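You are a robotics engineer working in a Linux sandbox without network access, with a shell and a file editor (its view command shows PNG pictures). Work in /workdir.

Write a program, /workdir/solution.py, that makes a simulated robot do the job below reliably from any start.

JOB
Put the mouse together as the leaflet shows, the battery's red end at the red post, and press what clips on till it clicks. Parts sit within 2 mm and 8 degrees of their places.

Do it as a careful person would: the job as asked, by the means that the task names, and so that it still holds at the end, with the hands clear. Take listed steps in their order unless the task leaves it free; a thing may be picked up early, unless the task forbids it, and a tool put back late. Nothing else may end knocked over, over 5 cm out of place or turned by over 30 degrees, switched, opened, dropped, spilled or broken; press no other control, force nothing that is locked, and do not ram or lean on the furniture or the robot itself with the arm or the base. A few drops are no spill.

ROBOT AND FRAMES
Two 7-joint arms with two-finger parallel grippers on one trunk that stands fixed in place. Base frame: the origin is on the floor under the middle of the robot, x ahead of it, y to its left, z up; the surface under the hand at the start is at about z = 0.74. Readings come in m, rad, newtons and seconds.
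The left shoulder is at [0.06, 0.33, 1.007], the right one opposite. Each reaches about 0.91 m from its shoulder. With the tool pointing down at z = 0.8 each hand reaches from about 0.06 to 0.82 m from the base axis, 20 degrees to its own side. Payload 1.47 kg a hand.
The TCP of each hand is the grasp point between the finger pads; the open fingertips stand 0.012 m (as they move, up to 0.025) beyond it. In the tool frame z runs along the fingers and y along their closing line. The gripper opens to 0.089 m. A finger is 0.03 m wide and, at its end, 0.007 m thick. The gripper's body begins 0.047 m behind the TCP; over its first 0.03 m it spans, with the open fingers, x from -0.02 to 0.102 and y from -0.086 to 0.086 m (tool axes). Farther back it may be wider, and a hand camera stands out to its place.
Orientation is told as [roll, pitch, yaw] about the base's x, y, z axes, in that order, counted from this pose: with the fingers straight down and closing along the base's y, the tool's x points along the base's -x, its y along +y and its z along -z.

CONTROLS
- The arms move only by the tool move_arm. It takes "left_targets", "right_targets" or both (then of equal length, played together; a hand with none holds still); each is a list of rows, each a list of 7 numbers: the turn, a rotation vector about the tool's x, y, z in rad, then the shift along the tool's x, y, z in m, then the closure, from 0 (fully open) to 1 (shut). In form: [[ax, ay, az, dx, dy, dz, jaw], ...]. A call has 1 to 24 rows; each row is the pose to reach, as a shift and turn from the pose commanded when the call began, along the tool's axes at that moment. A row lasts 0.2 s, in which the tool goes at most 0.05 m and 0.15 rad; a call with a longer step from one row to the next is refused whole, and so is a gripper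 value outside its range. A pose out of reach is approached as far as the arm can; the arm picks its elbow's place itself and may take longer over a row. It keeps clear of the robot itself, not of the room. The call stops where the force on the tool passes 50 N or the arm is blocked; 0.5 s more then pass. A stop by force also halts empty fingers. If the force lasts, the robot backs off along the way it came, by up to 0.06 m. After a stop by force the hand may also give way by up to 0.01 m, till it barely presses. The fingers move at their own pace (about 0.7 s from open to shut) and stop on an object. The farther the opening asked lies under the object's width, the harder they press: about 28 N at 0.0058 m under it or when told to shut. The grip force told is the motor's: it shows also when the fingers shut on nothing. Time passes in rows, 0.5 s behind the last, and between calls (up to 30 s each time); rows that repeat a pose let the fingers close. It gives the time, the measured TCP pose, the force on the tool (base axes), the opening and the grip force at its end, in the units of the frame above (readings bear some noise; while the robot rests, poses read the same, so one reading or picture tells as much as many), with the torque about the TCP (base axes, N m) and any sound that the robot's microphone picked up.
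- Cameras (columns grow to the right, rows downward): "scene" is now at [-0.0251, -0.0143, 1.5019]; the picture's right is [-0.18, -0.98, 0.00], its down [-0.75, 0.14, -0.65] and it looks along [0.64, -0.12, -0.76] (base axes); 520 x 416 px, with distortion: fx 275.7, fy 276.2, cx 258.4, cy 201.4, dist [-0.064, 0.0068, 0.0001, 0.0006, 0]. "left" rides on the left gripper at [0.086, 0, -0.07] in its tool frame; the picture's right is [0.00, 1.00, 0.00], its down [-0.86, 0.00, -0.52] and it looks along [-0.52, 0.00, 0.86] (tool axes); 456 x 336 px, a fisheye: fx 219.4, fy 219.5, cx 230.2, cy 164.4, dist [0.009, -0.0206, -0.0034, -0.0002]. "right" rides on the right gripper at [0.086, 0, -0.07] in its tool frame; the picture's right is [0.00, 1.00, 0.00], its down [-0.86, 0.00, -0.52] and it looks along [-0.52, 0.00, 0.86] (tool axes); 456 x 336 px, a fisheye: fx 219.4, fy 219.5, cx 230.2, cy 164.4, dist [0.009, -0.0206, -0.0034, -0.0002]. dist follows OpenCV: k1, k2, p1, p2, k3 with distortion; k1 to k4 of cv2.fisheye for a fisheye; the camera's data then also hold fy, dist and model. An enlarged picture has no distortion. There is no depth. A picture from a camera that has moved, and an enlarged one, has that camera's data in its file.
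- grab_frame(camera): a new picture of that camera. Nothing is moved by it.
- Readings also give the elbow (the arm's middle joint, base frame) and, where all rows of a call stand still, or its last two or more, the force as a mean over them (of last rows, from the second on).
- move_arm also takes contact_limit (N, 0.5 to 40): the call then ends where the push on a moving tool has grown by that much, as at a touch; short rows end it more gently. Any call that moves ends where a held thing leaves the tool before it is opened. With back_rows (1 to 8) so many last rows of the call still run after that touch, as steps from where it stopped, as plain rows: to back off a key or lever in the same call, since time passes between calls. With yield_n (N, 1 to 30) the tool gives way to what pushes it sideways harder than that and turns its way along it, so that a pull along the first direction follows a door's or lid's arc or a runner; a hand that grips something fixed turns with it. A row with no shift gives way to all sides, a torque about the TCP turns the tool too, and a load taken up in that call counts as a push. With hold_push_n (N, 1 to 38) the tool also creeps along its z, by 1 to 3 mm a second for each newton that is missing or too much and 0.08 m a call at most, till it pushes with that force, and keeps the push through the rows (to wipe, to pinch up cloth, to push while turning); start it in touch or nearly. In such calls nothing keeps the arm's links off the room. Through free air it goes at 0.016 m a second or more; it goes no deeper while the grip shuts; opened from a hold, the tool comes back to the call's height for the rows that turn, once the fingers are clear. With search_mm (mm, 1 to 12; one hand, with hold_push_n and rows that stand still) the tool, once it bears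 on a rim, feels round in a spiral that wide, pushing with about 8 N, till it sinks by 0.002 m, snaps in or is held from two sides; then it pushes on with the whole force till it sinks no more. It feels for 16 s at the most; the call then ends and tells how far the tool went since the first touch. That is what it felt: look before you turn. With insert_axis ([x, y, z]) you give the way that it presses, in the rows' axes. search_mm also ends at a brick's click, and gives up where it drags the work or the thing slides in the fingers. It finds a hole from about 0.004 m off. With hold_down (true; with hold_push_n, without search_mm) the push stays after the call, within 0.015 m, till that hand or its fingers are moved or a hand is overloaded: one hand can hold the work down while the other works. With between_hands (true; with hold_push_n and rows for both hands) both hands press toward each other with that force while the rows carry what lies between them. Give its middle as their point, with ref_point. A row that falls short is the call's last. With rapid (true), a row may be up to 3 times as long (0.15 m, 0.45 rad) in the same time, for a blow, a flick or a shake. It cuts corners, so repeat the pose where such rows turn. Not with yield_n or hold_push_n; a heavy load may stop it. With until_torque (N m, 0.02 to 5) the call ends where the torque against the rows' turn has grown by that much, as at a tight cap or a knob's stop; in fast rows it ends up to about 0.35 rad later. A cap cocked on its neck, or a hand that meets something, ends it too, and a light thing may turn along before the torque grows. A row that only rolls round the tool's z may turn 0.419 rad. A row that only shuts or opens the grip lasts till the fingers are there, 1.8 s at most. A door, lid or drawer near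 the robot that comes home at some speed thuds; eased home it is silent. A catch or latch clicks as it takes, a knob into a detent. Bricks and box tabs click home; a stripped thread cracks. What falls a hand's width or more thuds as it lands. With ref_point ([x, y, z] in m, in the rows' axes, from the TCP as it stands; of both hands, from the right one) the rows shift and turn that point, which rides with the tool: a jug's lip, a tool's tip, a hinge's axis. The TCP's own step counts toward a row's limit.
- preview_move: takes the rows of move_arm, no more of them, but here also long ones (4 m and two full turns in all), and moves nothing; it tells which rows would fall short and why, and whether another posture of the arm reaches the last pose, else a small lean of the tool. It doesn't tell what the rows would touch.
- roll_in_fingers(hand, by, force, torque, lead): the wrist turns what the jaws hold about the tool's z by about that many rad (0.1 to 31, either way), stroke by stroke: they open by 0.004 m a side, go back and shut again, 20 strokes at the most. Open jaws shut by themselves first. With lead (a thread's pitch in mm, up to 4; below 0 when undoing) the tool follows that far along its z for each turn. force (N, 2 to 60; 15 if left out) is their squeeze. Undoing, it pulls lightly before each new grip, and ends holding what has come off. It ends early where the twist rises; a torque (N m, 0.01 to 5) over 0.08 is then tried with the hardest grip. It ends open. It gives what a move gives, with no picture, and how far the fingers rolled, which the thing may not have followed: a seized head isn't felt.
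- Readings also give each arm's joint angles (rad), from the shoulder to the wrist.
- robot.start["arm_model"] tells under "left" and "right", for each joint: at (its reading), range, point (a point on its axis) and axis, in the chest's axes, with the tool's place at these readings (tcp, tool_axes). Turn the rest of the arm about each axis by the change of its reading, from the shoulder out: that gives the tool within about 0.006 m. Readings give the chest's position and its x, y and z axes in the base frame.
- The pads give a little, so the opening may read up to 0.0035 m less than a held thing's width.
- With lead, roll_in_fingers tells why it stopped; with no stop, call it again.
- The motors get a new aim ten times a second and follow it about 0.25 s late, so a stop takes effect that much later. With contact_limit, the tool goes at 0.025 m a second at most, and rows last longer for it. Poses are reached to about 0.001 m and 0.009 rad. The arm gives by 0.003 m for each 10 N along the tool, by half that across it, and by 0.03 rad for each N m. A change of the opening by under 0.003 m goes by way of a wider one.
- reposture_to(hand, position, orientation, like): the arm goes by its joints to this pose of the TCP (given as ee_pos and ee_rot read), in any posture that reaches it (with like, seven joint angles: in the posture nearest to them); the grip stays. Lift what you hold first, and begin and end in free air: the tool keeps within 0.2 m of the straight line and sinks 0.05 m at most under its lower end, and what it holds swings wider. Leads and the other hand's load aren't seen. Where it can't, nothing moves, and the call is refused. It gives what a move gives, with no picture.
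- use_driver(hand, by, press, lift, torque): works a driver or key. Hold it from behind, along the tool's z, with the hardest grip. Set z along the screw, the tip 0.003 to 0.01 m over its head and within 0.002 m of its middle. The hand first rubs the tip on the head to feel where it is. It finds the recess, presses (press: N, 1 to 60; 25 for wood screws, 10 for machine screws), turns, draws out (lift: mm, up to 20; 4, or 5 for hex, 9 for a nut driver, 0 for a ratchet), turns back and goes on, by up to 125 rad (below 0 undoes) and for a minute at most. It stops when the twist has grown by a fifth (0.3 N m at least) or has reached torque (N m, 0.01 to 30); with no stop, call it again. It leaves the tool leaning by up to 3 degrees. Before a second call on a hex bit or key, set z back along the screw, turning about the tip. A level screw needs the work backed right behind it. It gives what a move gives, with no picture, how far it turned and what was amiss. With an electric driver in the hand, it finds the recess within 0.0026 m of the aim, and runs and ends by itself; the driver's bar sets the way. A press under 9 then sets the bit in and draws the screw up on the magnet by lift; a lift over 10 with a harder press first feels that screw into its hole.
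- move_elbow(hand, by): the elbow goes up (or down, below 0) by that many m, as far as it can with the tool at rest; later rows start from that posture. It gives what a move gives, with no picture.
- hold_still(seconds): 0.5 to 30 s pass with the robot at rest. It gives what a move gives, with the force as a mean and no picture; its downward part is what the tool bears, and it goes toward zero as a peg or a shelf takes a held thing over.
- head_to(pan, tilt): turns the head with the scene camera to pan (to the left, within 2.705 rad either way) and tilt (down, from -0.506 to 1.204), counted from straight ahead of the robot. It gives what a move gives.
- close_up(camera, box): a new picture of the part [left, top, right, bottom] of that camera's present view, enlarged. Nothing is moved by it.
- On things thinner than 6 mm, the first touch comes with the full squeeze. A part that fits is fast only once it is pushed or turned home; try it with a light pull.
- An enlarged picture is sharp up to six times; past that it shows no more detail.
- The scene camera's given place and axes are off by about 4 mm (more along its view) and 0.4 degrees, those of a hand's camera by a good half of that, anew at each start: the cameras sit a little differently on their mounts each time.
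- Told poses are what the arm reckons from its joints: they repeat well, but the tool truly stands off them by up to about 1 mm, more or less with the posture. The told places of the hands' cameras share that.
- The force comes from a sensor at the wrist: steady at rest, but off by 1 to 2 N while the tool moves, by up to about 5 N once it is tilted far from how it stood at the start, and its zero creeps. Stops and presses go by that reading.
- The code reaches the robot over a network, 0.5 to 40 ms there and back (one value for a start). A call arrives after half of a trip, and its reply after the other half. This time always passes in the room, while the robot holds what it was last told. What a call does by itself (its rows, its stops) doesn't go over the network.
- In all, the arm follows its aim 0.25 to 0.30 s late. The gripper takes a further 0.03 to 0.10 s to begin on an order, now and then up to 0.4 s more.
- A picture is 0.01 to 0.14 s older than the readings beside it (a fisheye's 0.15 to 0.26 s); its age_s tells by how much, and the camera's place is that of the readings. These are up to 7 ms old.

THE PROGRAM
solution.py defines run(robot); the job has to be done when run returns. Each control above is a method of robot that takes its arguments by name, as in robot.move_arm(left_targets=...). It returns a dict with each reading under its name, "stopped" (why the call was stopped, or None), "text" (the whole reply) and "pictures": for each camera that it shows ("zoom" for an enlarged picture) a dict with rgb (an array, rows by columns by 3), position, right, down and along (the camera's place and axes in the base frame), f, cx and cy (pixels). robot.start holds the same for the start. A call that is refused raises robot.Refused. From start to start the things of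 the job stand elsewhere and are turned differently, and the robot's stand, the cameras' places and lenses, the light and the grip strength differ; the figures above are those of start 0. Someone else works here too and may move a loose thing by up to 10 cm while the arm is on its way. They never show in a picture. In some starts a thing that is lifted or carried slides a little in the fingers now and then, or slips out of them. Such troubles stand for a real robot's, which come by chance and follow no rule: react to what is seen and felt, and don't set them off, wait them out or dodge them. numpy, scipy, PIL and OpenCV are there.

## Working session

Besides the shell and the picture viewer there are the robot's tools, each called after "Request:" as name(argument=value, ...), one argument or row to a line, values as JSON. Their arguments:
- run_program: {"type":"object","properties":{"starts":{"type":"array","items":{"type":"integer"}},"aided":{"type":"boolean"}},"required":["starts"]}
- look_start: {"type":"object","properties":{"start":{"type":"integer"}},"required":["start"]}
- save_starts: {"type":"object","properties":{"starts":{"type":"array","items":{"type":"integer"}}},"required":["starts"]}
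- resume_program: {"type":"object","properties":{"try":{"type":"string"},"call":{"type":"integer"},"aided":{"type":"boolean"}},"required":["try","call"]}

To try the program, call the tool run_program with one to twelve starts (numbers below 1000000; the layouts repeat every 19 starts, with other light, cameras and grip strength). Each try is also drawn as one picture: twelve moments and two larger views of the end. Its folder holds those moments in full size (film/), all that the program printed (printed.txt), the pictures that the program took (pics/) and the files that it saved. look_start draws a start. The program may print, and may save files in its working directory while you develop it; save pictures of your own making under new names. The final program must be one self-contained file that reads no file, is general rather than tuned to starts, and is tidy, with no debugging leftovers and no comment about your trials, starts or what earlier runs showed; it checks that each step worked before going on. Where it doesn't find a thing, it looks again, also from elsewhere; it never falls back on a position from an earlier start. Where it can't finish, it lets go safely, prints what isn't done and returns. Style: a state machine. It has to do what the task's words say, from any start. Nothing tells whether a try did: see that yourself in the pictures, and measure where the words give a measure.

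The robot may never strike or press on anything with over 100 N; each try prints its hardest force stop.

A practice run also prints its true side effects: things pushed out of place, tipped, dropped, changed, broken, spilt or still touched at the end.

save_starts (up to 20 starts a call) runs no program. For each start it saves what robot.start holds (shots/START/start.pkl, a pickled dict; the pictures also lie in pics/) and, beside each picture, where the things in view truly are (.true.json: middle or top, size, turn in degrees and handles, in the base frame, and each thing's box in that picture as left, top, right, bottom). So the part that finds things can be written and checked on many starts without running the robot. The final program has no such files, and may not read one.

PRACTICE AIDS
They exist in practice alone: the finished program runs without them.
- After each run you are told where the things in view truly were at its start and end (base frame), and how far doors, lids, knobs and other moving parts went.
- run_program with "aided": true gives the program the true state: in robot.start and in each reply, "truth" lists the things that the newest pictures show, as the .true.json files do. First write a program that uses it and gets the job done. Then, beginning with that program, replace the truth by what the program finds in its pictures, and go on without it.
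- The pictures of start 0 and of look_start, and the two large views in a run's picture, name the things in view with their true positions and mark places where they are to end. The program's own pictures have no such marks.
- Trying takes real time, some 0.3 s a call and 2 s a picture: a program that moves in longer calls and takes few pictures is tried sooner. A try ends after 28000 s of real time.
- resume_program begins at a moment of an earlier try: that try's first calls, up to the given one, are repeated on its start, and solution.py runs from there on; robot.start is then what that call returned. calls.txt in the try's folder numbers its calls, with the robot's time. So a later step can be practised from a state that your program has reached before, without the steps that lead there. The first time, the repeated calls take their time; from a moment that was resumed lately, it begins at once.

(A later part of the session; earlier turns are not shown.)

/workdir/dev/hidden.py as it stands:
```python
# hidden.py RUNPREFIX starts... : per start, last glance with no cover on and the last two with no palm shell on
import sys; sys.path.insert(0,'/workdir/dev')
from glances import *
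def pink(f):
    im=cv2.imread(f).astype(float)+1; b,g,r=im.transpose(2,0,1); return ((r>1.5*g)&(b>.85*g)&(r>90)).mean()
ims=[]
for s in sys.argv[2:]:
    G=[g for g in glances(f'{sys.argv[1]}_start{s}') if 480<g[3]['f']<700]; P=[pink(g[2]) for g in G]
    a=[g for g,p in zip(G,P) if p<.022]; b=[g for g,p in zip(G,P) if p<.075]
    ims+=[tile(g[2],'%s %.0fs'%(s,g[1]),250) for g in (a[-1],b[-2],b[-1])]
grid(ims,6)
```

Request:
run_program(
  starts=[172,173,174,176,177,178,181,194],
)

```text
start 172: the program ran to its end; ended at 1377 s after 916 calls; force stops 0; side effects: none; picture: runs/063_start172/film.png
truly, at the start (base frame, m): brass weight middle [0.801, 0.142, 0.748], turned 38.0 degrees; brass weight middle [0.812, -0.054, 0.748], turned -7.0 degrees; yellow lens middle [0.464, -0.215, 0.747], turned 52.0 degrees; mouse circuit board middle [0.572, 0.032, 0.767], turned -90.0 degrees; grey scroll wheel middle [0.732, -0.223, 0.764], turned -90.0 degrees; mouse battery middle [0.703, 0.048, 0.758], turned 94.0 degrees; red microswitch middle [0.503, 0.029, 0.756], turned -70.0 degrees; red microswitch middle [0.61, 0.108, 0.756], turned 159.0 degrees; pink button cover middle [0.546, -0.143, 0.761], turned -23.0 degrees; grey button cover middle [0.481, -0.088, 0.753], turned 86.0 degrees; pink palm shell middle [0.564, -0.214, 0.768], turned 113.0 degrees; green t-shirt middle [0.569, -0.572, 0.773], its own corners (two of the hem, then the upper outer ends) [[0.689, -0.609, 0.746], [0.576, -0.51, 0.746], [0.557, -0.537, 0.745], [0.613, -0.647, 0.745]], the middle of its top edge [0.505, -0.549, 0.749], 20% lying open; yellow basket middle [0.582, -0.566, 0.77], turned -90.0 degrees; green project board middle [0.637, -0.098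, 0.753], turned -90.0 degrees; blue t-shirt middle [0.569, 0.364, 0.773], its own corners (two of the hem, then the upper outer ends) [[0.689, 0.327, 0.746], [0.576, 0.426, 0.746], [0.557, 0.399, 0.745], [0.613, 0.289, 0.745]], the middle of its top edge [0.505, 0.387, 0.749], 20% lying open; black mouse base middle [0.667, -0.098, 0.761], turned -90.0 degrees
truly, at the end (base frame, m): brass weight middle [0.65, -0.093, 0.763], turned -21.0 degrees; yellow lens middle [0.667, -0.115, 0.762], turned 90.0 degrees; mouse circuit board middle [0.667, -0.127, 0.768], turned -90.0 degrees; grey scroll wheel middle [0.667, -0.137, 0.773], turned -91.0 degrees; mouse battery middle [0.667, -0.077, 0.762], turned -90.0 degrees; red microswitch middle [0.654, -0.131, 0.766], turned -90.0 degrees; white speed button middle [0.667, -0.115, 0.774], turned -90.0 degrees; pink button cover middle [0.685, -0.131, 0.771], turned -90.0 degrees; grey button cover middle [0.649, -0.131, 0.771], turned -90.0 degrees; pink palm shell middle [0.667, -0.072, 0.772], turned -90.0 degrees; blue t-shirt middle [0.569, 0.364, 0.773], its own corners (two of the hem, then the upper outer ends) [[0.689, 0.327, 0.746], [0.576, 0.426, 0.746], [0.557, 0.399, 0.745], [0.613, 0.289, 0.745]], the middle of its top edge [0.505, 0.387, 0.749], 20% lying open; cream basket middle [0.582, 0.37, 0.77], turned -90.0 degrees; green t-shirt middle [0.569, -0.572, 0.773], its own corners (two of the hem, then the upper outer ends) [[0.689, -0.609, 0.746], [0.576, -0.51, 0.746], [0.557, -0.537, 0.745], [0.613, -0.647, 0.745]], the middle of its top edge [0.505, -0.549, 0.749], 20% lying open; yellow basket middle [0.582, -0.566, 0.77], turned -90.0 degrees
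The mouse is put together.

start 173: the program ran to its end; ended at 1590 s after 1092 calls; force stops 0; side effects: none; picture: runs/063_start173/film.png
truly, at the start (base frame, m): blue receiver middle [0.635, -0.209, 0.759], turned 41.0 degrees; brass weight middle [0.48, -0.034, 0.746], turned -89.0 degrees; brass weight middle [0.515, 0.014, 0.759], turned 176.0 degrees; yellow lens middle [0.621, 0.15, 0.758], turned -93.0 degrees; mouse circuit board middle [0.572, 0.032, 0.767], turned -90.0 degrees; grey scroll wheel middle [0.732, -0.223, 0.764], turned -90.0 degrees; mouse battery middle [0.775, 0.189, 0.758], turned 35.0 degrees; white speed button middle [0.718, 0.054, 0.763], turned 156.0 degrees; pink button cover middle [0.756, -0.13, 0.761], turned 127.0 degrees; grey button cover middle [0.622, -0.254, 0.761], turned 16.0 degrees; pink palm shell middle [0.745, -0.323, 0.768], turned -132.0 degrees; blue t-shirt middle [0.569, 0.364, 0.773], its own corners (two of the hem, then the upper outer ends) [[0.689, 0.327, 0.746], [0.576, 0.426, 0.746], [0.557, 0.4, 0.745], [0.613, 0.289, 0.745]], the middle of its top edge [0.505, 0.388, 0.749], 20% lying open; green project board middle [0.637, -0.098, 0.753], turned -90.0 degrees; cream basket middle [0.582, 0.37, 0.77], turned -90.0 degrees; black mouse base middle [0.667, -0.098, 0.761], turned -90.0 degrees
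truly, at the end (base frame, m): blue receiver middle [0.68, -0.068, 0.763], turned 91.0 degrees; brass weight middle [0.65, -0.093, 0.763], turned 93.0 degrees; brass weight middle [0.684, -0.092, 0.763], turned 144.0 degrees; yellow lens middle [0.668, -0.115, 0.762], turned 91.0 degrees; mouse circuit board middle [0.668, -0.127, 0.768], turned -89.0 degrees; grey scroll wheel middle [0.669, -0.137, 0.773], turned -89.0 degrees; mouse battery middle [0.667, -0.076, 0.762], turned -89.0 degrees; red microswitch middle [0.655, -0.131, 0.766], turned -89.0 degrees; white speed button middle [0.668, -0.115, 0.774], turned 91.0 degrees; pink button cover middle [0.686, -0.13, 0.771], turned -88.0 degrees; grey button cover middle [0.649, -0.131, 0.771], turned -90.0 degrees; pink palm shell middle [0.667, -0.072, 0.772], turned -89.0 degrees; blue t-shirt middle [0.569, 0.364, 0.773], its own corners (two of the hem, then the upper outer ends) [[0.689, 0.327, 0.746], [0.576, 0.426, 0.746], [0.557, 0.4, 0.745], [0.613, 0.289, 0.745]], the middle of its top edge [0.505, 0.388, 0.749], 20% lying open; cream basket middle [0.582, 0.37, 0.77], turned -90.0 degrees; green t-shirt middle [0.57, -0.572, 0.773], its own corners (two of the hem, then the upper outer ends) [[0.689, -0.609, 0.746], [0.577, -0.51, 0.746], [0.557, -0.536, 0.745], [0.613, -0.647, 0.745]], the middle of its top edge [0.505, -0.548, 0.749], 20% lying open; yellow basket middle [0.582, -0.566, 0.77], turned -90.0 degrees
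take: the microswitch is not where it was seen
locate: the microswitch is not where it was thought to be
carry: right arm: stopped in row 4 (right hand): the held thing left the tool; the commanded pose is now the measured one
The mouse is put together.

start 174: the program ran to its end; ended at 1925 s after 1262 calls; force stops 0; side effects: none; picture: runs/063_start174/film.png
truly, at the start (base frame, m): brass weight middle [0.562, 0.175, 0.759], turned -164.0 degrees; yellow lens middle [0.762, 0.179, 0.758], turned -158.0 degrees; mouse circuit board middle [0.572, 0.132, 0.767], turned -90.0 degrees; mouse battery middle [0.664, 0.104, 0.758], turned 147.0 degrees; white speed button middle [0.471, 0.133, 0.747], turned -91.0 degrees; pink button cover middle [0.553, -0.078, 0.761], turned 43.0 degrees; grey button cover middle [0.773, 0.078, 0.76], turned -37.0 degrees; pink palm shell middle [0.76, -0.249, 0.768], turned -8.0 degrees; green project board middle [0.637, 0.002, 0.753], turned -90.0 degrees; black mouse base middle [0.667, 0.002, 0.761], turned -90.0 degrees; green t-shirt middle [0.57, -0.472, 0.773], its own corners (two of the hem, then the upper outer ends) [[0.689, -0.509, 0.746], [0.577, -0.41, 0.746], [0.557, -0.436, 0.745], [0.613, -0.547, 0.745]], the middle of its top edge [0.505, -0.448, 0.749], 20% lying open; blue t-shirt middle [0.569, 0.464, 0.773], its own corners (two of the hem, then the upper outer ends) [[0.689, 0.427, 0.746], [0.576, 0.526, 0.746], [0.557, 0.5, 0.745], [0.613, 0.389, 0.745]], the middle of its top edge [0.505, 0.488, 0.749], 20% lying open; yellow basket middle [0.582, -0.466, 0.77], turned -90.0 degrees; cream basket middle [0.582, 0.47, 0.77], turned -90.0 degrees
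truly, at the end (base frame, m): brass weight middle [0.684, 0.007, 0.763], turned 177.0 degrees; mouse circuit board middle [0.668, -0.027, 0.768], turned -89.0 degrees; grey scroll wheel middle [0.668, -0.037, 0.773], turned -90.0 degrees; mouse battery middle [0.667, 0.024, 0.762], turned -88.0 degrees; red microswitch middle [0.655, -0.031, 0.766], turned 91.0 degrees; white speed button middle [0.667, -0.015, 0.774], turned 91.0 degrees; pink button cover middle [0.686, -0.031, 0.771], turned -90.0 degrees; grey button cover middle [0.649, -0.031, 0.771], turned -90.0 degrees; pink palm shell middle [0.667, 0.028, 0.772], turned -90.0 degrees; blue t-shirt middle [0.569, 0.464, 0.773], its own corners (two of the hem, then the upper outer ends) [[0.689, 0.427, 0.746], [0.576, 0.526, 0.746], [0.557, 0.5, 0.745], [0.613, 0.389, 0.745]], the middle of its top edge [0.505, 0.488, 0.749], 20% lying open; green t-shirt middle [0.57, -0.472, 0.773], its own corners (two of the hem, then the upper outer ends) [[0.689, -0.509, 0.746], [0.577, -0.41, 0.746], [0.557, -0.436, 0.745], [0.613, -0.547, 0.745]], the middle of its top edge [0.505, -0.448, 0.749], 20% lying open; cream basket middle [0.582, 0.47, 0.77], turned -90.0 degrees; yellow basket middle [0.582, -0.466, 0.77], turned -90.0 degrees
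carry: right arm: stopped in row 6 (right hand): the held thing left the tool; the commanded pose is now the measured one
locate: the receiver is not where it was thought to be
carry: right arm: stopped in row 8 (right hand): the held thing left the tool; the commanded pose is now the measured one
carry: left arm: stopped in row 2 (left hand): the held thing left the tool; the commanded pose is now the measured one
The mouse is put together.

start 176: the program ran to its end; ended at 1347 s after 920 calls; force stops 0; side effects: none; picture: runs/063_start176/film.png
truly, at the start (base frame, m): yellow lens middle [0.713, 0.022, 0.758], turned -91.0 degrees; mouse circuit board middle [0.572, -0.018, 0.767], turned -90.0 degrees; mouse battery middle [0.667, 0.07, 0.758], turned -55.0 degrees; white speed button middle [0.463, -0.147, 0.752], turned -136.0 degrees; pink button cover middle [0.58, -0.145, 0.761], turned -31.0 degrees; grey button cover middle [0.733, -0.336, 0.761], turned 130.0 degrees; pink palm shell middle [0.58, -0.407, 0.768], turned -2.0 degrees; green project board middle [0.637, -0.148, 0.753], turned -90.0 degrees; black mouse base middle [0.667, -0.148, 0.761], turned -90.0 degrees
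truly, at the end (base frame, m): mouse circuit board middle [0.667, -0.177, 0.768], turned -90.0 degrees; grey scroll wheel middle [0.667, -0.187, 0.773], turned -91.0 degrees; mouse battery middle [0.667, -0.126, 0.762], turned -90.0 degrees; red microswitch middle [0.654, -0.181, 0.766], turned -90.0 degrees; white speed button middle [0.667, -0.165, 0.774], turned -90.0 degrees; pink button cover middle [0.685, -0.181, 0.771], turned -90.0 degrees; grey button cover middle [0.648, -0.181, 0.771], turned -90.0 degrees; pink palm shell middle [0.667, -0.122, 0.772], turned -90.0 degrees; blue t-shirt middle [0.569, 0.314, 0.773], its own corners (two of the hem, then the upper outer ends) [[0.689, 0.277, 0.746], [0.576, 0.376, 0.746], [0.557, 0.35, 0.745], [0.613, 0.239, 0.745]], the middle of its top edge [0.505, 0.338, 0.749], 20% lying open; cream basket middle [0.582, 0.32, 0.77], turned -90.0 degrees; green t-shirt middle [0.57, -0.622, 0.773], its own corners (two of the hem, then the upper outer ends) [[0.689, -0.659, 0.746], [0.577, -0.56, 0.746], [0.557, -0.586, 0.745], [0.613, -0.697, 0.745]], the middle of its top edge [0.505, -0.598, 0.749], 20% lying open; yellow basket middle [0.582, -0.616, 0.77], turned -90.0 degrees; green project board middle [0.637, -0.148, 0.753], turned -90.0 degrees
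The mouse is put together.

start 177: the program ran to its end; ended at 1796 s after 1194 calls; force stops 0; side effects: none; picture: runs/063_start177/film.png
truly, at the start (base frame, m): blue receiver middle [0.614, -0.173, 0.759], turned 137.0 degrees; brass weight middle [0.691, 0.085, 0.759], turned -28.0 degrees; brass weight middle [0.544, 0.013, 0.759], turned 170.0 degrees; yellow lens middle [0.584, 0.078, 0.758], turned 116.0 degrees; mouse circuit board middle [0.572, 0.132, 0.767], turned -90.0 degrees; grey scroll wheel middle [0.732, -0.123, 0.764], turned -90.0 degrees; mouse battery middle [0.676, 0.199, 0.758], turned 16.0 degrees; red microswitch middle [0.745, 0.154, 0.756], turned 177.0 degrees; red microswitch middle [0.57, -0.016, 0.756], turned 138.0 degrees; white speed button middle [0.472, -0.047, 0.747], turned 89.0 degrees; pink button cover middle [0.739, -0.293, 0.76], turned -16.0 degrees; grey button cover middle [0.593, -0.212, 0.761], turned 12.0 degrees; pink palm shell middle [0.521, -0.16, 0.768], turned 28.0 degrees; green t-shirt middle [0.57, -0.472, 0.773], its own corners (two of the hem, then the upper outer ends) [[0.689, -0.509, 0.746], [0.577, -0.41, 0.746], [0.557, -0.436, 0.745], [0.613, -0.547, 0.745]], the middle of its top edge [0.505, -0.448, 0.749], 20% lying open; yellow basket middle [0.582, -0.466, 0.77], turned -90.0 degrees; black mouse base middle [0.667, 0.002, 0.761], turned -90.0 degrees
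truly, at the end (base frame, m): brass weight middle [0.65, 0.007, 0.763], turned -152.0 degrees; mouse circuit board middle [0.668, -0.027, 0.768], turned -90.0 degrees; grey scroll wheel middle [0.668, -0.037, 0.773], turned -90.0 degrees; mouse battery middle [0.667, 0.023, 0.762], turned -89.0 degrees; red microswitch middle [0.655, -0.031, 0.766], turned -90.0 degrees; white speed button middle [0.668, -0.015, 0.774], turned 90.0 degrees; pink button cover middle [0.686, -0.031, 0.771], turned -90.0 degrees; grey button cover middle [0.649, -0.031, 0.771], turned -90.0 degrees; pink palm shell middle [0.667, 0.028, 0.772], turned -90.0 degrees; green t-shirt middle [0.57, -0.472, 0.773], its own corners (two of the hem, then the upper outer ends) [[0.689, -0.509, 0.746], [0.577, -0.41, 0.746], [0.557, -0.436, 0.745], [0.613, -0.547, 0.745]], the middle of its top edge [0.505, -0.448, 0.749], 20% lying open; blue t-shirt middle [0.569, 0.464, 0.773], its own corners (two of the hem, then the upper outer ends) [[0.689, 0.427, 0.746], [0.576, 0.526, 0.746], [0.557, 0.5, 0.745], [0.613, 0.389, 0.745]], the middle of its top edge [0.505, 0.488, 0.749], 20% lying open; yellow basket middle [0.582, -0.466, 0.77], turned -90.0 degrees; cream basket middle [0.582, 0.47, 0.77], turned -90.0 degrees
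carry: right arm: stopped in row 7 (right hand): the held thing left the tool; the commanded pose is now the measured one
take: right arm: stopped in row 2 (right hand): the held thing left the tool; the commanded pose is now the measured one
carry: right arm: stopped in row 4 (right hand): the held thing left the tool; the commanded pose is now the measured one
The mouse is put together.

start 178: the program ran to its end; ended at 1534 s after 1019 calls; force stops 0; side effects: none; picture: runs/063_start178/film.png
truly, at the start (base frame, m): blue receiver middle [0.523, 0.21, 0.759], turned -106.0 degrees; brass weight middle [0.694, 0.285, 0.759], turned -101.0 degrees; yellow lens middle [0.649, 0.092, 0.758], turned -105.0 degrees; mouse circuit board middle [0.572, 0.132, 0.767], turned -90.0 degrees; mouse battery middle [0.799, 0.359, 0.747], turned -48.0 degrees; red microswitch middle [0.484, 0.272, 0.743], turned -73.0 degrees; white speed button middle [0.681, 0.145, 0.763], turned -128.0 degrees; pink button cover middle [0.544, -0.002, 0.761], turned 172.0 degrees; grey button cover middle [0.644, -0.25, 0.761], turned -74.0 degrees; pink palm shell middle [0.547, 0.053, 0.768], turned -49.0 degrees; green project board middle [0.637, 0.002, 0.753], turned -90.0 degrees; black mouse base middle [0.667, 0.002, 0.761], turned -90.0 degrees; blue t-shirt middle [0.569, 0.464, 0.773], its own corners (two of the hem, then the upper outer ends) [[0.689, 0.427, 0.746], [0.576, 0.526, 0.746], [0.557, 0.499, 0.745], [0.613, 0.389, 0.745]], the middle of its top edge [0.505, 0.487, 0.749], 20% lying open; cream basket middle [0.582, 0.47, 0.77], turned -90.0 degrees
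truly, at the end (base frame, m): mouse circuit board middle [0.667, -0.027, 0.768], turned -90.0 degrees; grey scroll wheel middle [0.667, -0.037, 0.773], turned -90.0 degrees; mouse battery middle [0.667, 0.024, 0.762], turned -90.0 degrees; red microswitch middle [0.654, -0.031, 0.766], turned 90.0 degrees; white speed button middle [0.667, -0.015, 0.774], turned 88.0 degrees; pink button cover middle [0.686, -0.03, 0.771], turned -89.0 degrees; grey button cover middle [0.649, -0.031, 0.771], turned -89.0 degrees; pink palm shell middle [0.667, 0.028, 0.772], turned -90.0 degrees; blue t-shirt middle [0.569, 0.464, 0.773], its own corners (two of the hem, then the upper outer ends) [[0.689, 0.427, 0.746], [0.576, 0.526, 0.746], [0.557, 0.499, 0.745], [0.613, 0.389, 0.745]], the middle of its top edge [0.505, 0.487, 0.749], 20% lying open; green t-shirt middle [0.569, -0.472, 0.773], its own corners (two of the hem, then the upper outer ends) [[0.689, -0.509, 0.746], [0.576, -0.41, 0.746], [0.557, -0.437, 0.745], [0.613, -0.547, 0.745]], the middle of its top edge [0.505, -0.449, 0.749], 20% lying open; cream basket middle [0.582, 0.47, 0.77], turned -90.0 degrees; yellow basket middle [0.582, -0.466, 0.77], turned -90.0 degrees
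The mouse is put together.

start 181: the program ran to its end; ended at 1519 s after 1020 calls; force stops 0; side effects: none; picture: runs/063_start181/film.png
truly, at the start (base frame, m): mouse circuit board middle [0.572, 0.132, 0.767], turned -90.0 degrees; mouse battery middle [0.794, 0.15, 0.747], turned 89.0 degrees; red microswitch middle [0.5, -0.105, 0.756], turned -155.0 degrees; red microswitch middle [0.495, 0.057, 0.756], turned -108.0 degrees; white speed button middle [0.53, 0.132, 0.763], turned -76.0 degrees; pink button cover middle [0.577, -0.058, 0.761], turned -107.0 degrees; grey button cover middle [0.604, -0.279, 0.761], turned -109.0 degrees; pink palm shell middle [0.715, -0.255, 0.768], turned -69.0 degrees; blue t-shirt middle [0.569, 0.464, 0.773], its own corners (two of the hem, then the upper outer ends) [[0.689, 0.427, 0.746], [0.576, 0.526, 0.746], [0.557, 0.5, 0.745], [0.613, 0.389, 0.745]], the middle of its top edge [0.505, 0.488, 0.749], 20% lying open; cream basket middle [0.582, 0.47, 0.77], turned -90.0 degrees; green project board middle [0.637, 0.002, 0.753], turned -90.0 degrees
truly, at the end (base frame, m): brass weight middle [0.65, 0.008, 0.763], turned 136.0 degrees; mouse circuit board middle [0.667, -0.027, 0.768], turned -91.0 degrees; grey scroll wheel middle [0.667, -0.037, 0.773], turned -91.0 degrees; mouse battery middle [0.668, 0.023, 0.762], turned -91.0 degrees; red microswitch middle [0.654, -0.031, 0.766], turned 89.0 degrees; red microswitch middle [0.68, -0.031, 0.766], turned -92.0 degrees; white speed button middle [0.667, -0.015, 0.774], turned -91.0 degrees; pink button cover middle [0.685, -0.031, 0.771], turned -90.0 degrees; grey button cover middle [0.648, -0.031, 0.771], turned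 -91.0 degrees; pink palm shell middle [0.668, 0.028, 0.772], turned -91.0 degrees; blue t-shirt middle [0.569, 0.464, 0.773], its own corners (two of the hem, then the upper outer ends) [[0.689, 0.427, 0.746], [0.576, 0.526, 0.746], [0.557, 0.5, 0.745], [0.613, 0.389, 0.745]], the middle of its top edge [0.505, 0.488, 0.749], 20% lying open; green t-shirt middle [0.57, -0.472, 0.773], its own corners (two of the hem, then the upper outer ends) [[0.689, -0.509, 0.746], [0.577, -0.41, 0.746], [0.557, -0.436, 0.745], [0.613, -0.547, 0.745]], the middle of its top edge [0.505, -0.448, 0.749], 20% lying open; cream basket middle [0.582, 0.47, 0.77], turned -90.0 degrees; yellow basket middle [0.582, -0.466, 0.77], turned -90.0 degrees
take: right arm: stopped in row 2 (right hand): the held thing left the tool; the commanded pose is now the measured one
The mouse is put together.

start 194: the program ran to its end; ended at 1778 s after 1179 calls; force stops 0; side effects: none; picture: runs/063_start194/film.png
truly, at the start (base frame, m): blue receiver middle [0.53, 0.078, 0.748], turned -168.0 degrees; brass weight middle [0.651, 0.103, 0.759], turned -30.0 degrees; yellow lens middle [0.679, 0.217, 0.758], turned 37.0 degrees; mouse circuit board middle [0.622, 0.182, 0.767], turned -90.0 degrees; grey scroll wheel middle [0.782, -0.073, 0.764], turned -90.0 degrees; mouse battery middle [0.74, 0.327, 0.758], turned -9.0 degrees; white speed button middle [0.588, -0.024, 0.763], turned -23.0 degrees; pink button cover middle [0.666, -0.211, 0.761], turned 57.0 degrees; grey button cover middle [0.722, -0.036, 0.761], turned 54.0 degrees; pink palm shell middle [0.518, 0.188, 0.764], turned 133.0 degrees; blue t-shirt middle [0.619, 0.514, 0.773], its own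 corners (two of the hem, then the upper outer ends) [[0.739, 0.477, 0.746], [0.626, 0.576, 0.746], [0.607, 0.55, 0.745], [0.663, 0.439, 0.745]], the middle of its top edge [0.555, 0.538, 0.749], 20% lying open; cream basket middle [0.632, 0.52, 0.77], turned -90.0 degrees; green project board middle [0.687, 0.052, 0.753], turned -90.0 degrees; black mouse base middle [0.717, 0.052, 0.761], turned -90.0 degrees; green t-shirt middle [0.62, -0.422, 0.773], its own corners (two of the hem, then the upper outer ends) [[0.739, -0.459, 0.746], [0.627, -0.36, 0.746], [0.607, -0.386, 0.745], [0.663, -0.497, 0.745]], the middle of its top edge [0.555, -0.398, 0.749], 20% lying open
truly, at the end (base frame, m): blue receiver middle [0.731, 0.082, 0.763], turned -90.0 degrees; brass weight middle [0.699, 0.058, 0.763], turned 1.0 degrees; yellow lens middle [0.716, 0.036, 0.762], turned 90.0 degrees; mouse circuit board middle [0.717, 0.024, 0.768], turned -90.0 degrees; grey scroll wheel middle [0.716, 0.014, 0.773], turned -90.0 degrees; mouse battery middle [0.717, 0.074, 0.762], turned -90.0 degrees; red microswitch middle [0.704, 0.02, 0.766], turned -90.0 degrees; white speed button middle [0.717, 0.036, 0.774], turned -90.0 degrees; pink button cover middle [0.736, 0.02, 0.771], turned -88.0 degrees; grey button cover middle [0.698, 0.02, 0.771], turned -90.0 degrees; pink palm shell middle [0.717, 0.079, 0.772], turned -90.0 degrees; green t-shirt middle [0.62, -0.422, 0.773], its own corners (two of the hem, then the upper outer ends) [[0.739, -0.459, 0.746], [0.627, -0.36, 0.746], [0.607, -0.386, 0.745], [0.663, -0.497, 0.745]], the middle of its top edge [0.555, -0.398, 0.749], 20% lying open; blue t-shirt middle [0.619, 0.514, 0.773], its own corners (two of the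 hem, then the upper outer ends) [[0.739, 0.477, 0.746], [0.626, 0.576, 0.746], [0.607, 0.55, 0.745], [0.663, 0.439, 0.745]], the middle of its top edge [0.555, 0.538, 0.749], 20% lying open; yellow basket middle [0.632, -0.416, 0.77], turned -90.0 degrees; cream basket middle [0.632, 0.52, 0.77], turned -90.0 degrees
carry: left arm: stopped in row 8 (left hand): the held thing left the tool; the commanded pose is now the measured one
The mouse is put together.
```

```bash
cd /workdir && cmp solution.py dev/final_062.py && echo same && wc -l solution.py && grep -n -i -E "trial|start [0-9]|run [0-9]|earlier|debug|open\(|pickle|imwrite|\.save|truth" solution.py | head -20; python dev/hidden.py 063 172 173 174 176 177 178 181 194
```

```text
same
2461 solution.py
848:    def changes(self, earlier):
849:        """A mask of where the picture differs from an earlier one that was taken from the same place."""
850:        grid = (np.mgrid[:self.size[0], :self.size[1]].T - self.centre) * earlier.focal / self.focal + earlier.centre
851:        difference = blurred(self.image - sampled(earlier.image, grid), 2)
852:        differs = (np.linalg.norm(difference, axis=2) > 40) & earlier.within(grid, 8)
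1426:        """The picture as it would be in a standard light, going by the mat's colour in it or in the earlier ones."""
```

View /workdir/pics/m.png

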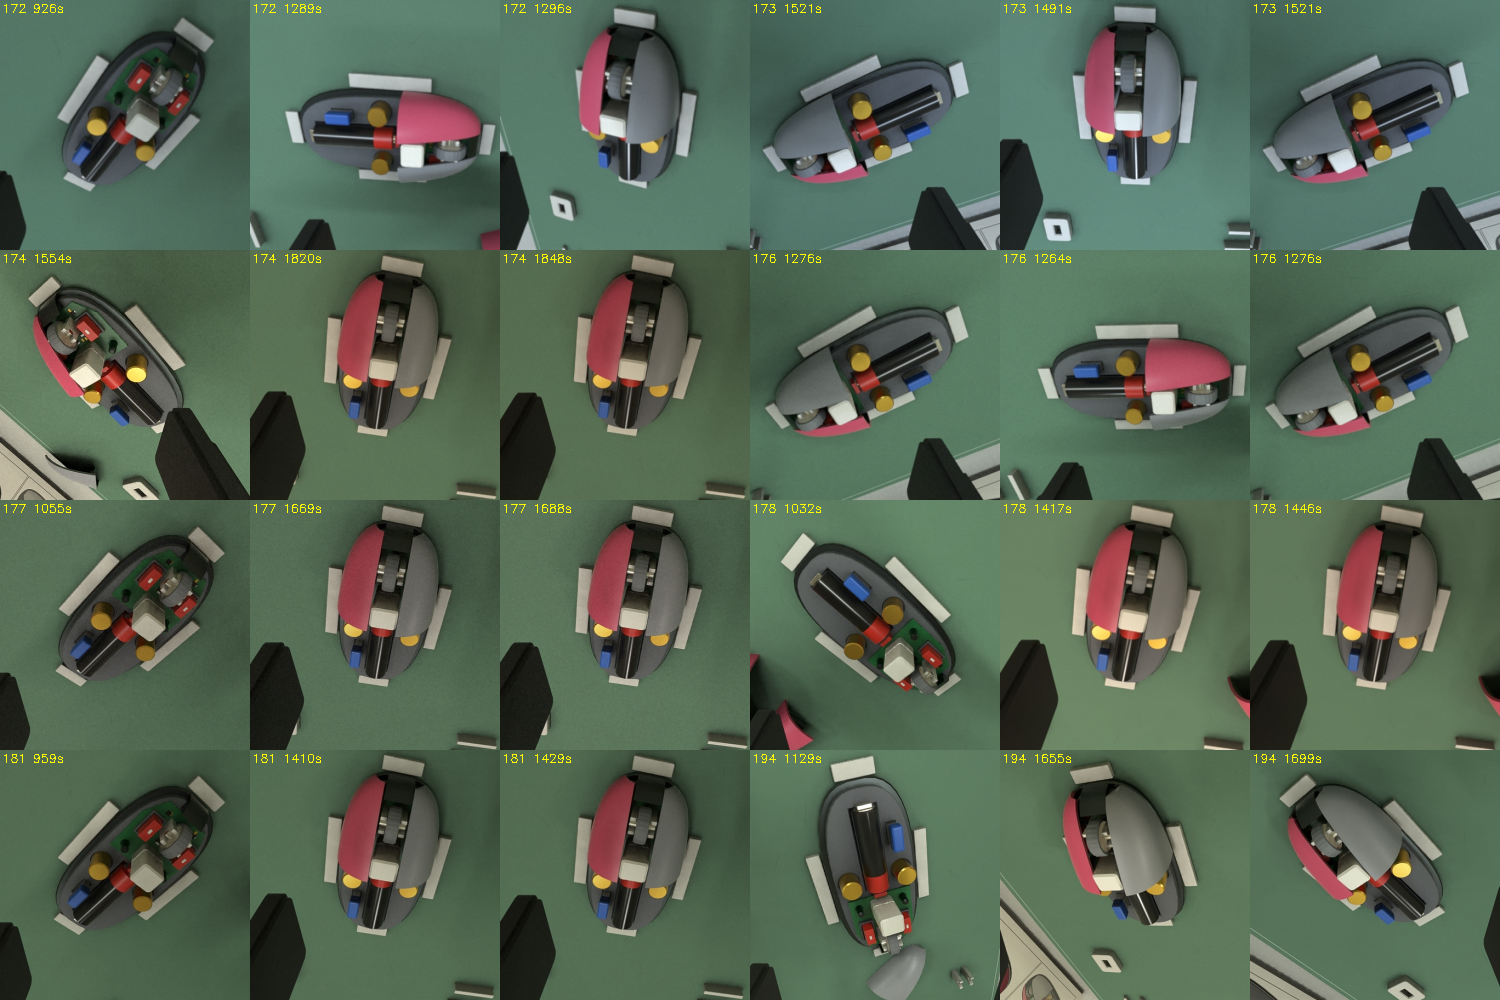

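```bash
cd /workdir && cat dev/hidden.py && grep -n "#" solution.py | head -80
```

```text
# hidden.py RUNPREFIX starts... : per start, last glance with no cover on and the last two with no palm shell on
import sys; sys.path.insert(0,'/workdir/dev')
from glances import *
def pink(f):
    im=cv2.imread(f).astype(float)+1; b,g,r=im.transpose(2,0,1); return ((r>1.5*g)&(b>.85*g)&(r>90)).mean()
ims=[]
for s in sys.argv[2:]:
    G=[g for g in glances(f'{sys.argv[1]}_start{s}') if 480<g[3]['f']<700]; P=[pink(g[2]) for g in G]
    a=[g for g,p in zip(G,P) if p<.022]; b=[g for g,p in zip(G,P) if p<.075]
    ims+=[tile(g[2],'%s %.0fs'%(s,g[1]),250) for g in (a[-1],b[-2],b[-1])]
grid(ims,6)
22:# ---------------------------------------------------------------- geometry
103:# ---------------------------------------------------------------- meshes
105:UNSEEN = -1  # paint of faces whose edges are not to be looked for
255:# ---------------------------------------------------------------- the parts
257:# A paint is a range of log(red / green), log(blue / green) and log(brightness against the mat).
273:# A way to set a part down: the side that is down when it is let go and when it has come to rest, and the cost.  So that
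274:# a finger can reach below the part, it may be set at the rim of the mat, with one of its ledges outward, a margin inside.
277:# A way to hold a part: the line along which the fingers close, the points that each can bear on, and the cost.
472:# The project board carries the base in its middle, with the nose along x, and a few stands.
491:# ---------------------------------------------------------------- arms
694:            self.aim = blend(self.aim, self.pose, 0.5)  # what is commanded is not told, so it is gauged from the readings
746:# ---------------------------------------------------------------- pictures
1049:# ---------------------------------------------------------------- the table and what lies on it
1052:ROAM = 150.  # how far from the mat a part is looked for
1060:        self.seated, self.absent = False, []  # whether it is part of the mouse, and where it was looked for in vain
1336:# ---------------------------------------------------------------- getting about and looking
1338:CRUISE = 110.  # height of the TCP over the mat between two places
1339:# Ways round: how high they go, how far back toward the shoulder and whether the tool is turned upright.
1341:SHARPEST = 1316.  # focal length beyond which an enlarged picture of a hand camera shows no more
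1694:# ---------------------------------------------------------------- planning the grips
1696:OFFSETS = np.arange(-22., 22.5)  # of the fingers, sideways from the middle of what they pinch
1697:DEPTHS = np.arange(0, 13, 0.5)  # of the fingers, beyond the least that holds
1699:# Room kept round the fingers, how far each stands off the part while open, and what it costs to have no more.
1996:# ---------------------------------------------------------------- taking and placing
1998:GIVE = 0.5  # of the arm, in millimetres to the newton
1999:EASING = 3.2  # a little more than the least change of the opening that the gripper makes directly
2009:        self.load, self.missed = None, []  # what is held, and the widths of the pinches that failed since the last that held
2193:# ---------------------------------------------------------------- the job
2196:TILES = [(x, y, 0) for y in (-150, 40) for x in (0, 210, -210)]  # places on the mat from which all of it can be seen
2241:    TRIES, PLANS = 24, 32  # the most failures and plans for one part
2269:            except Exception as failure:  # whatever went wrong, the hands must still be brought clear
```

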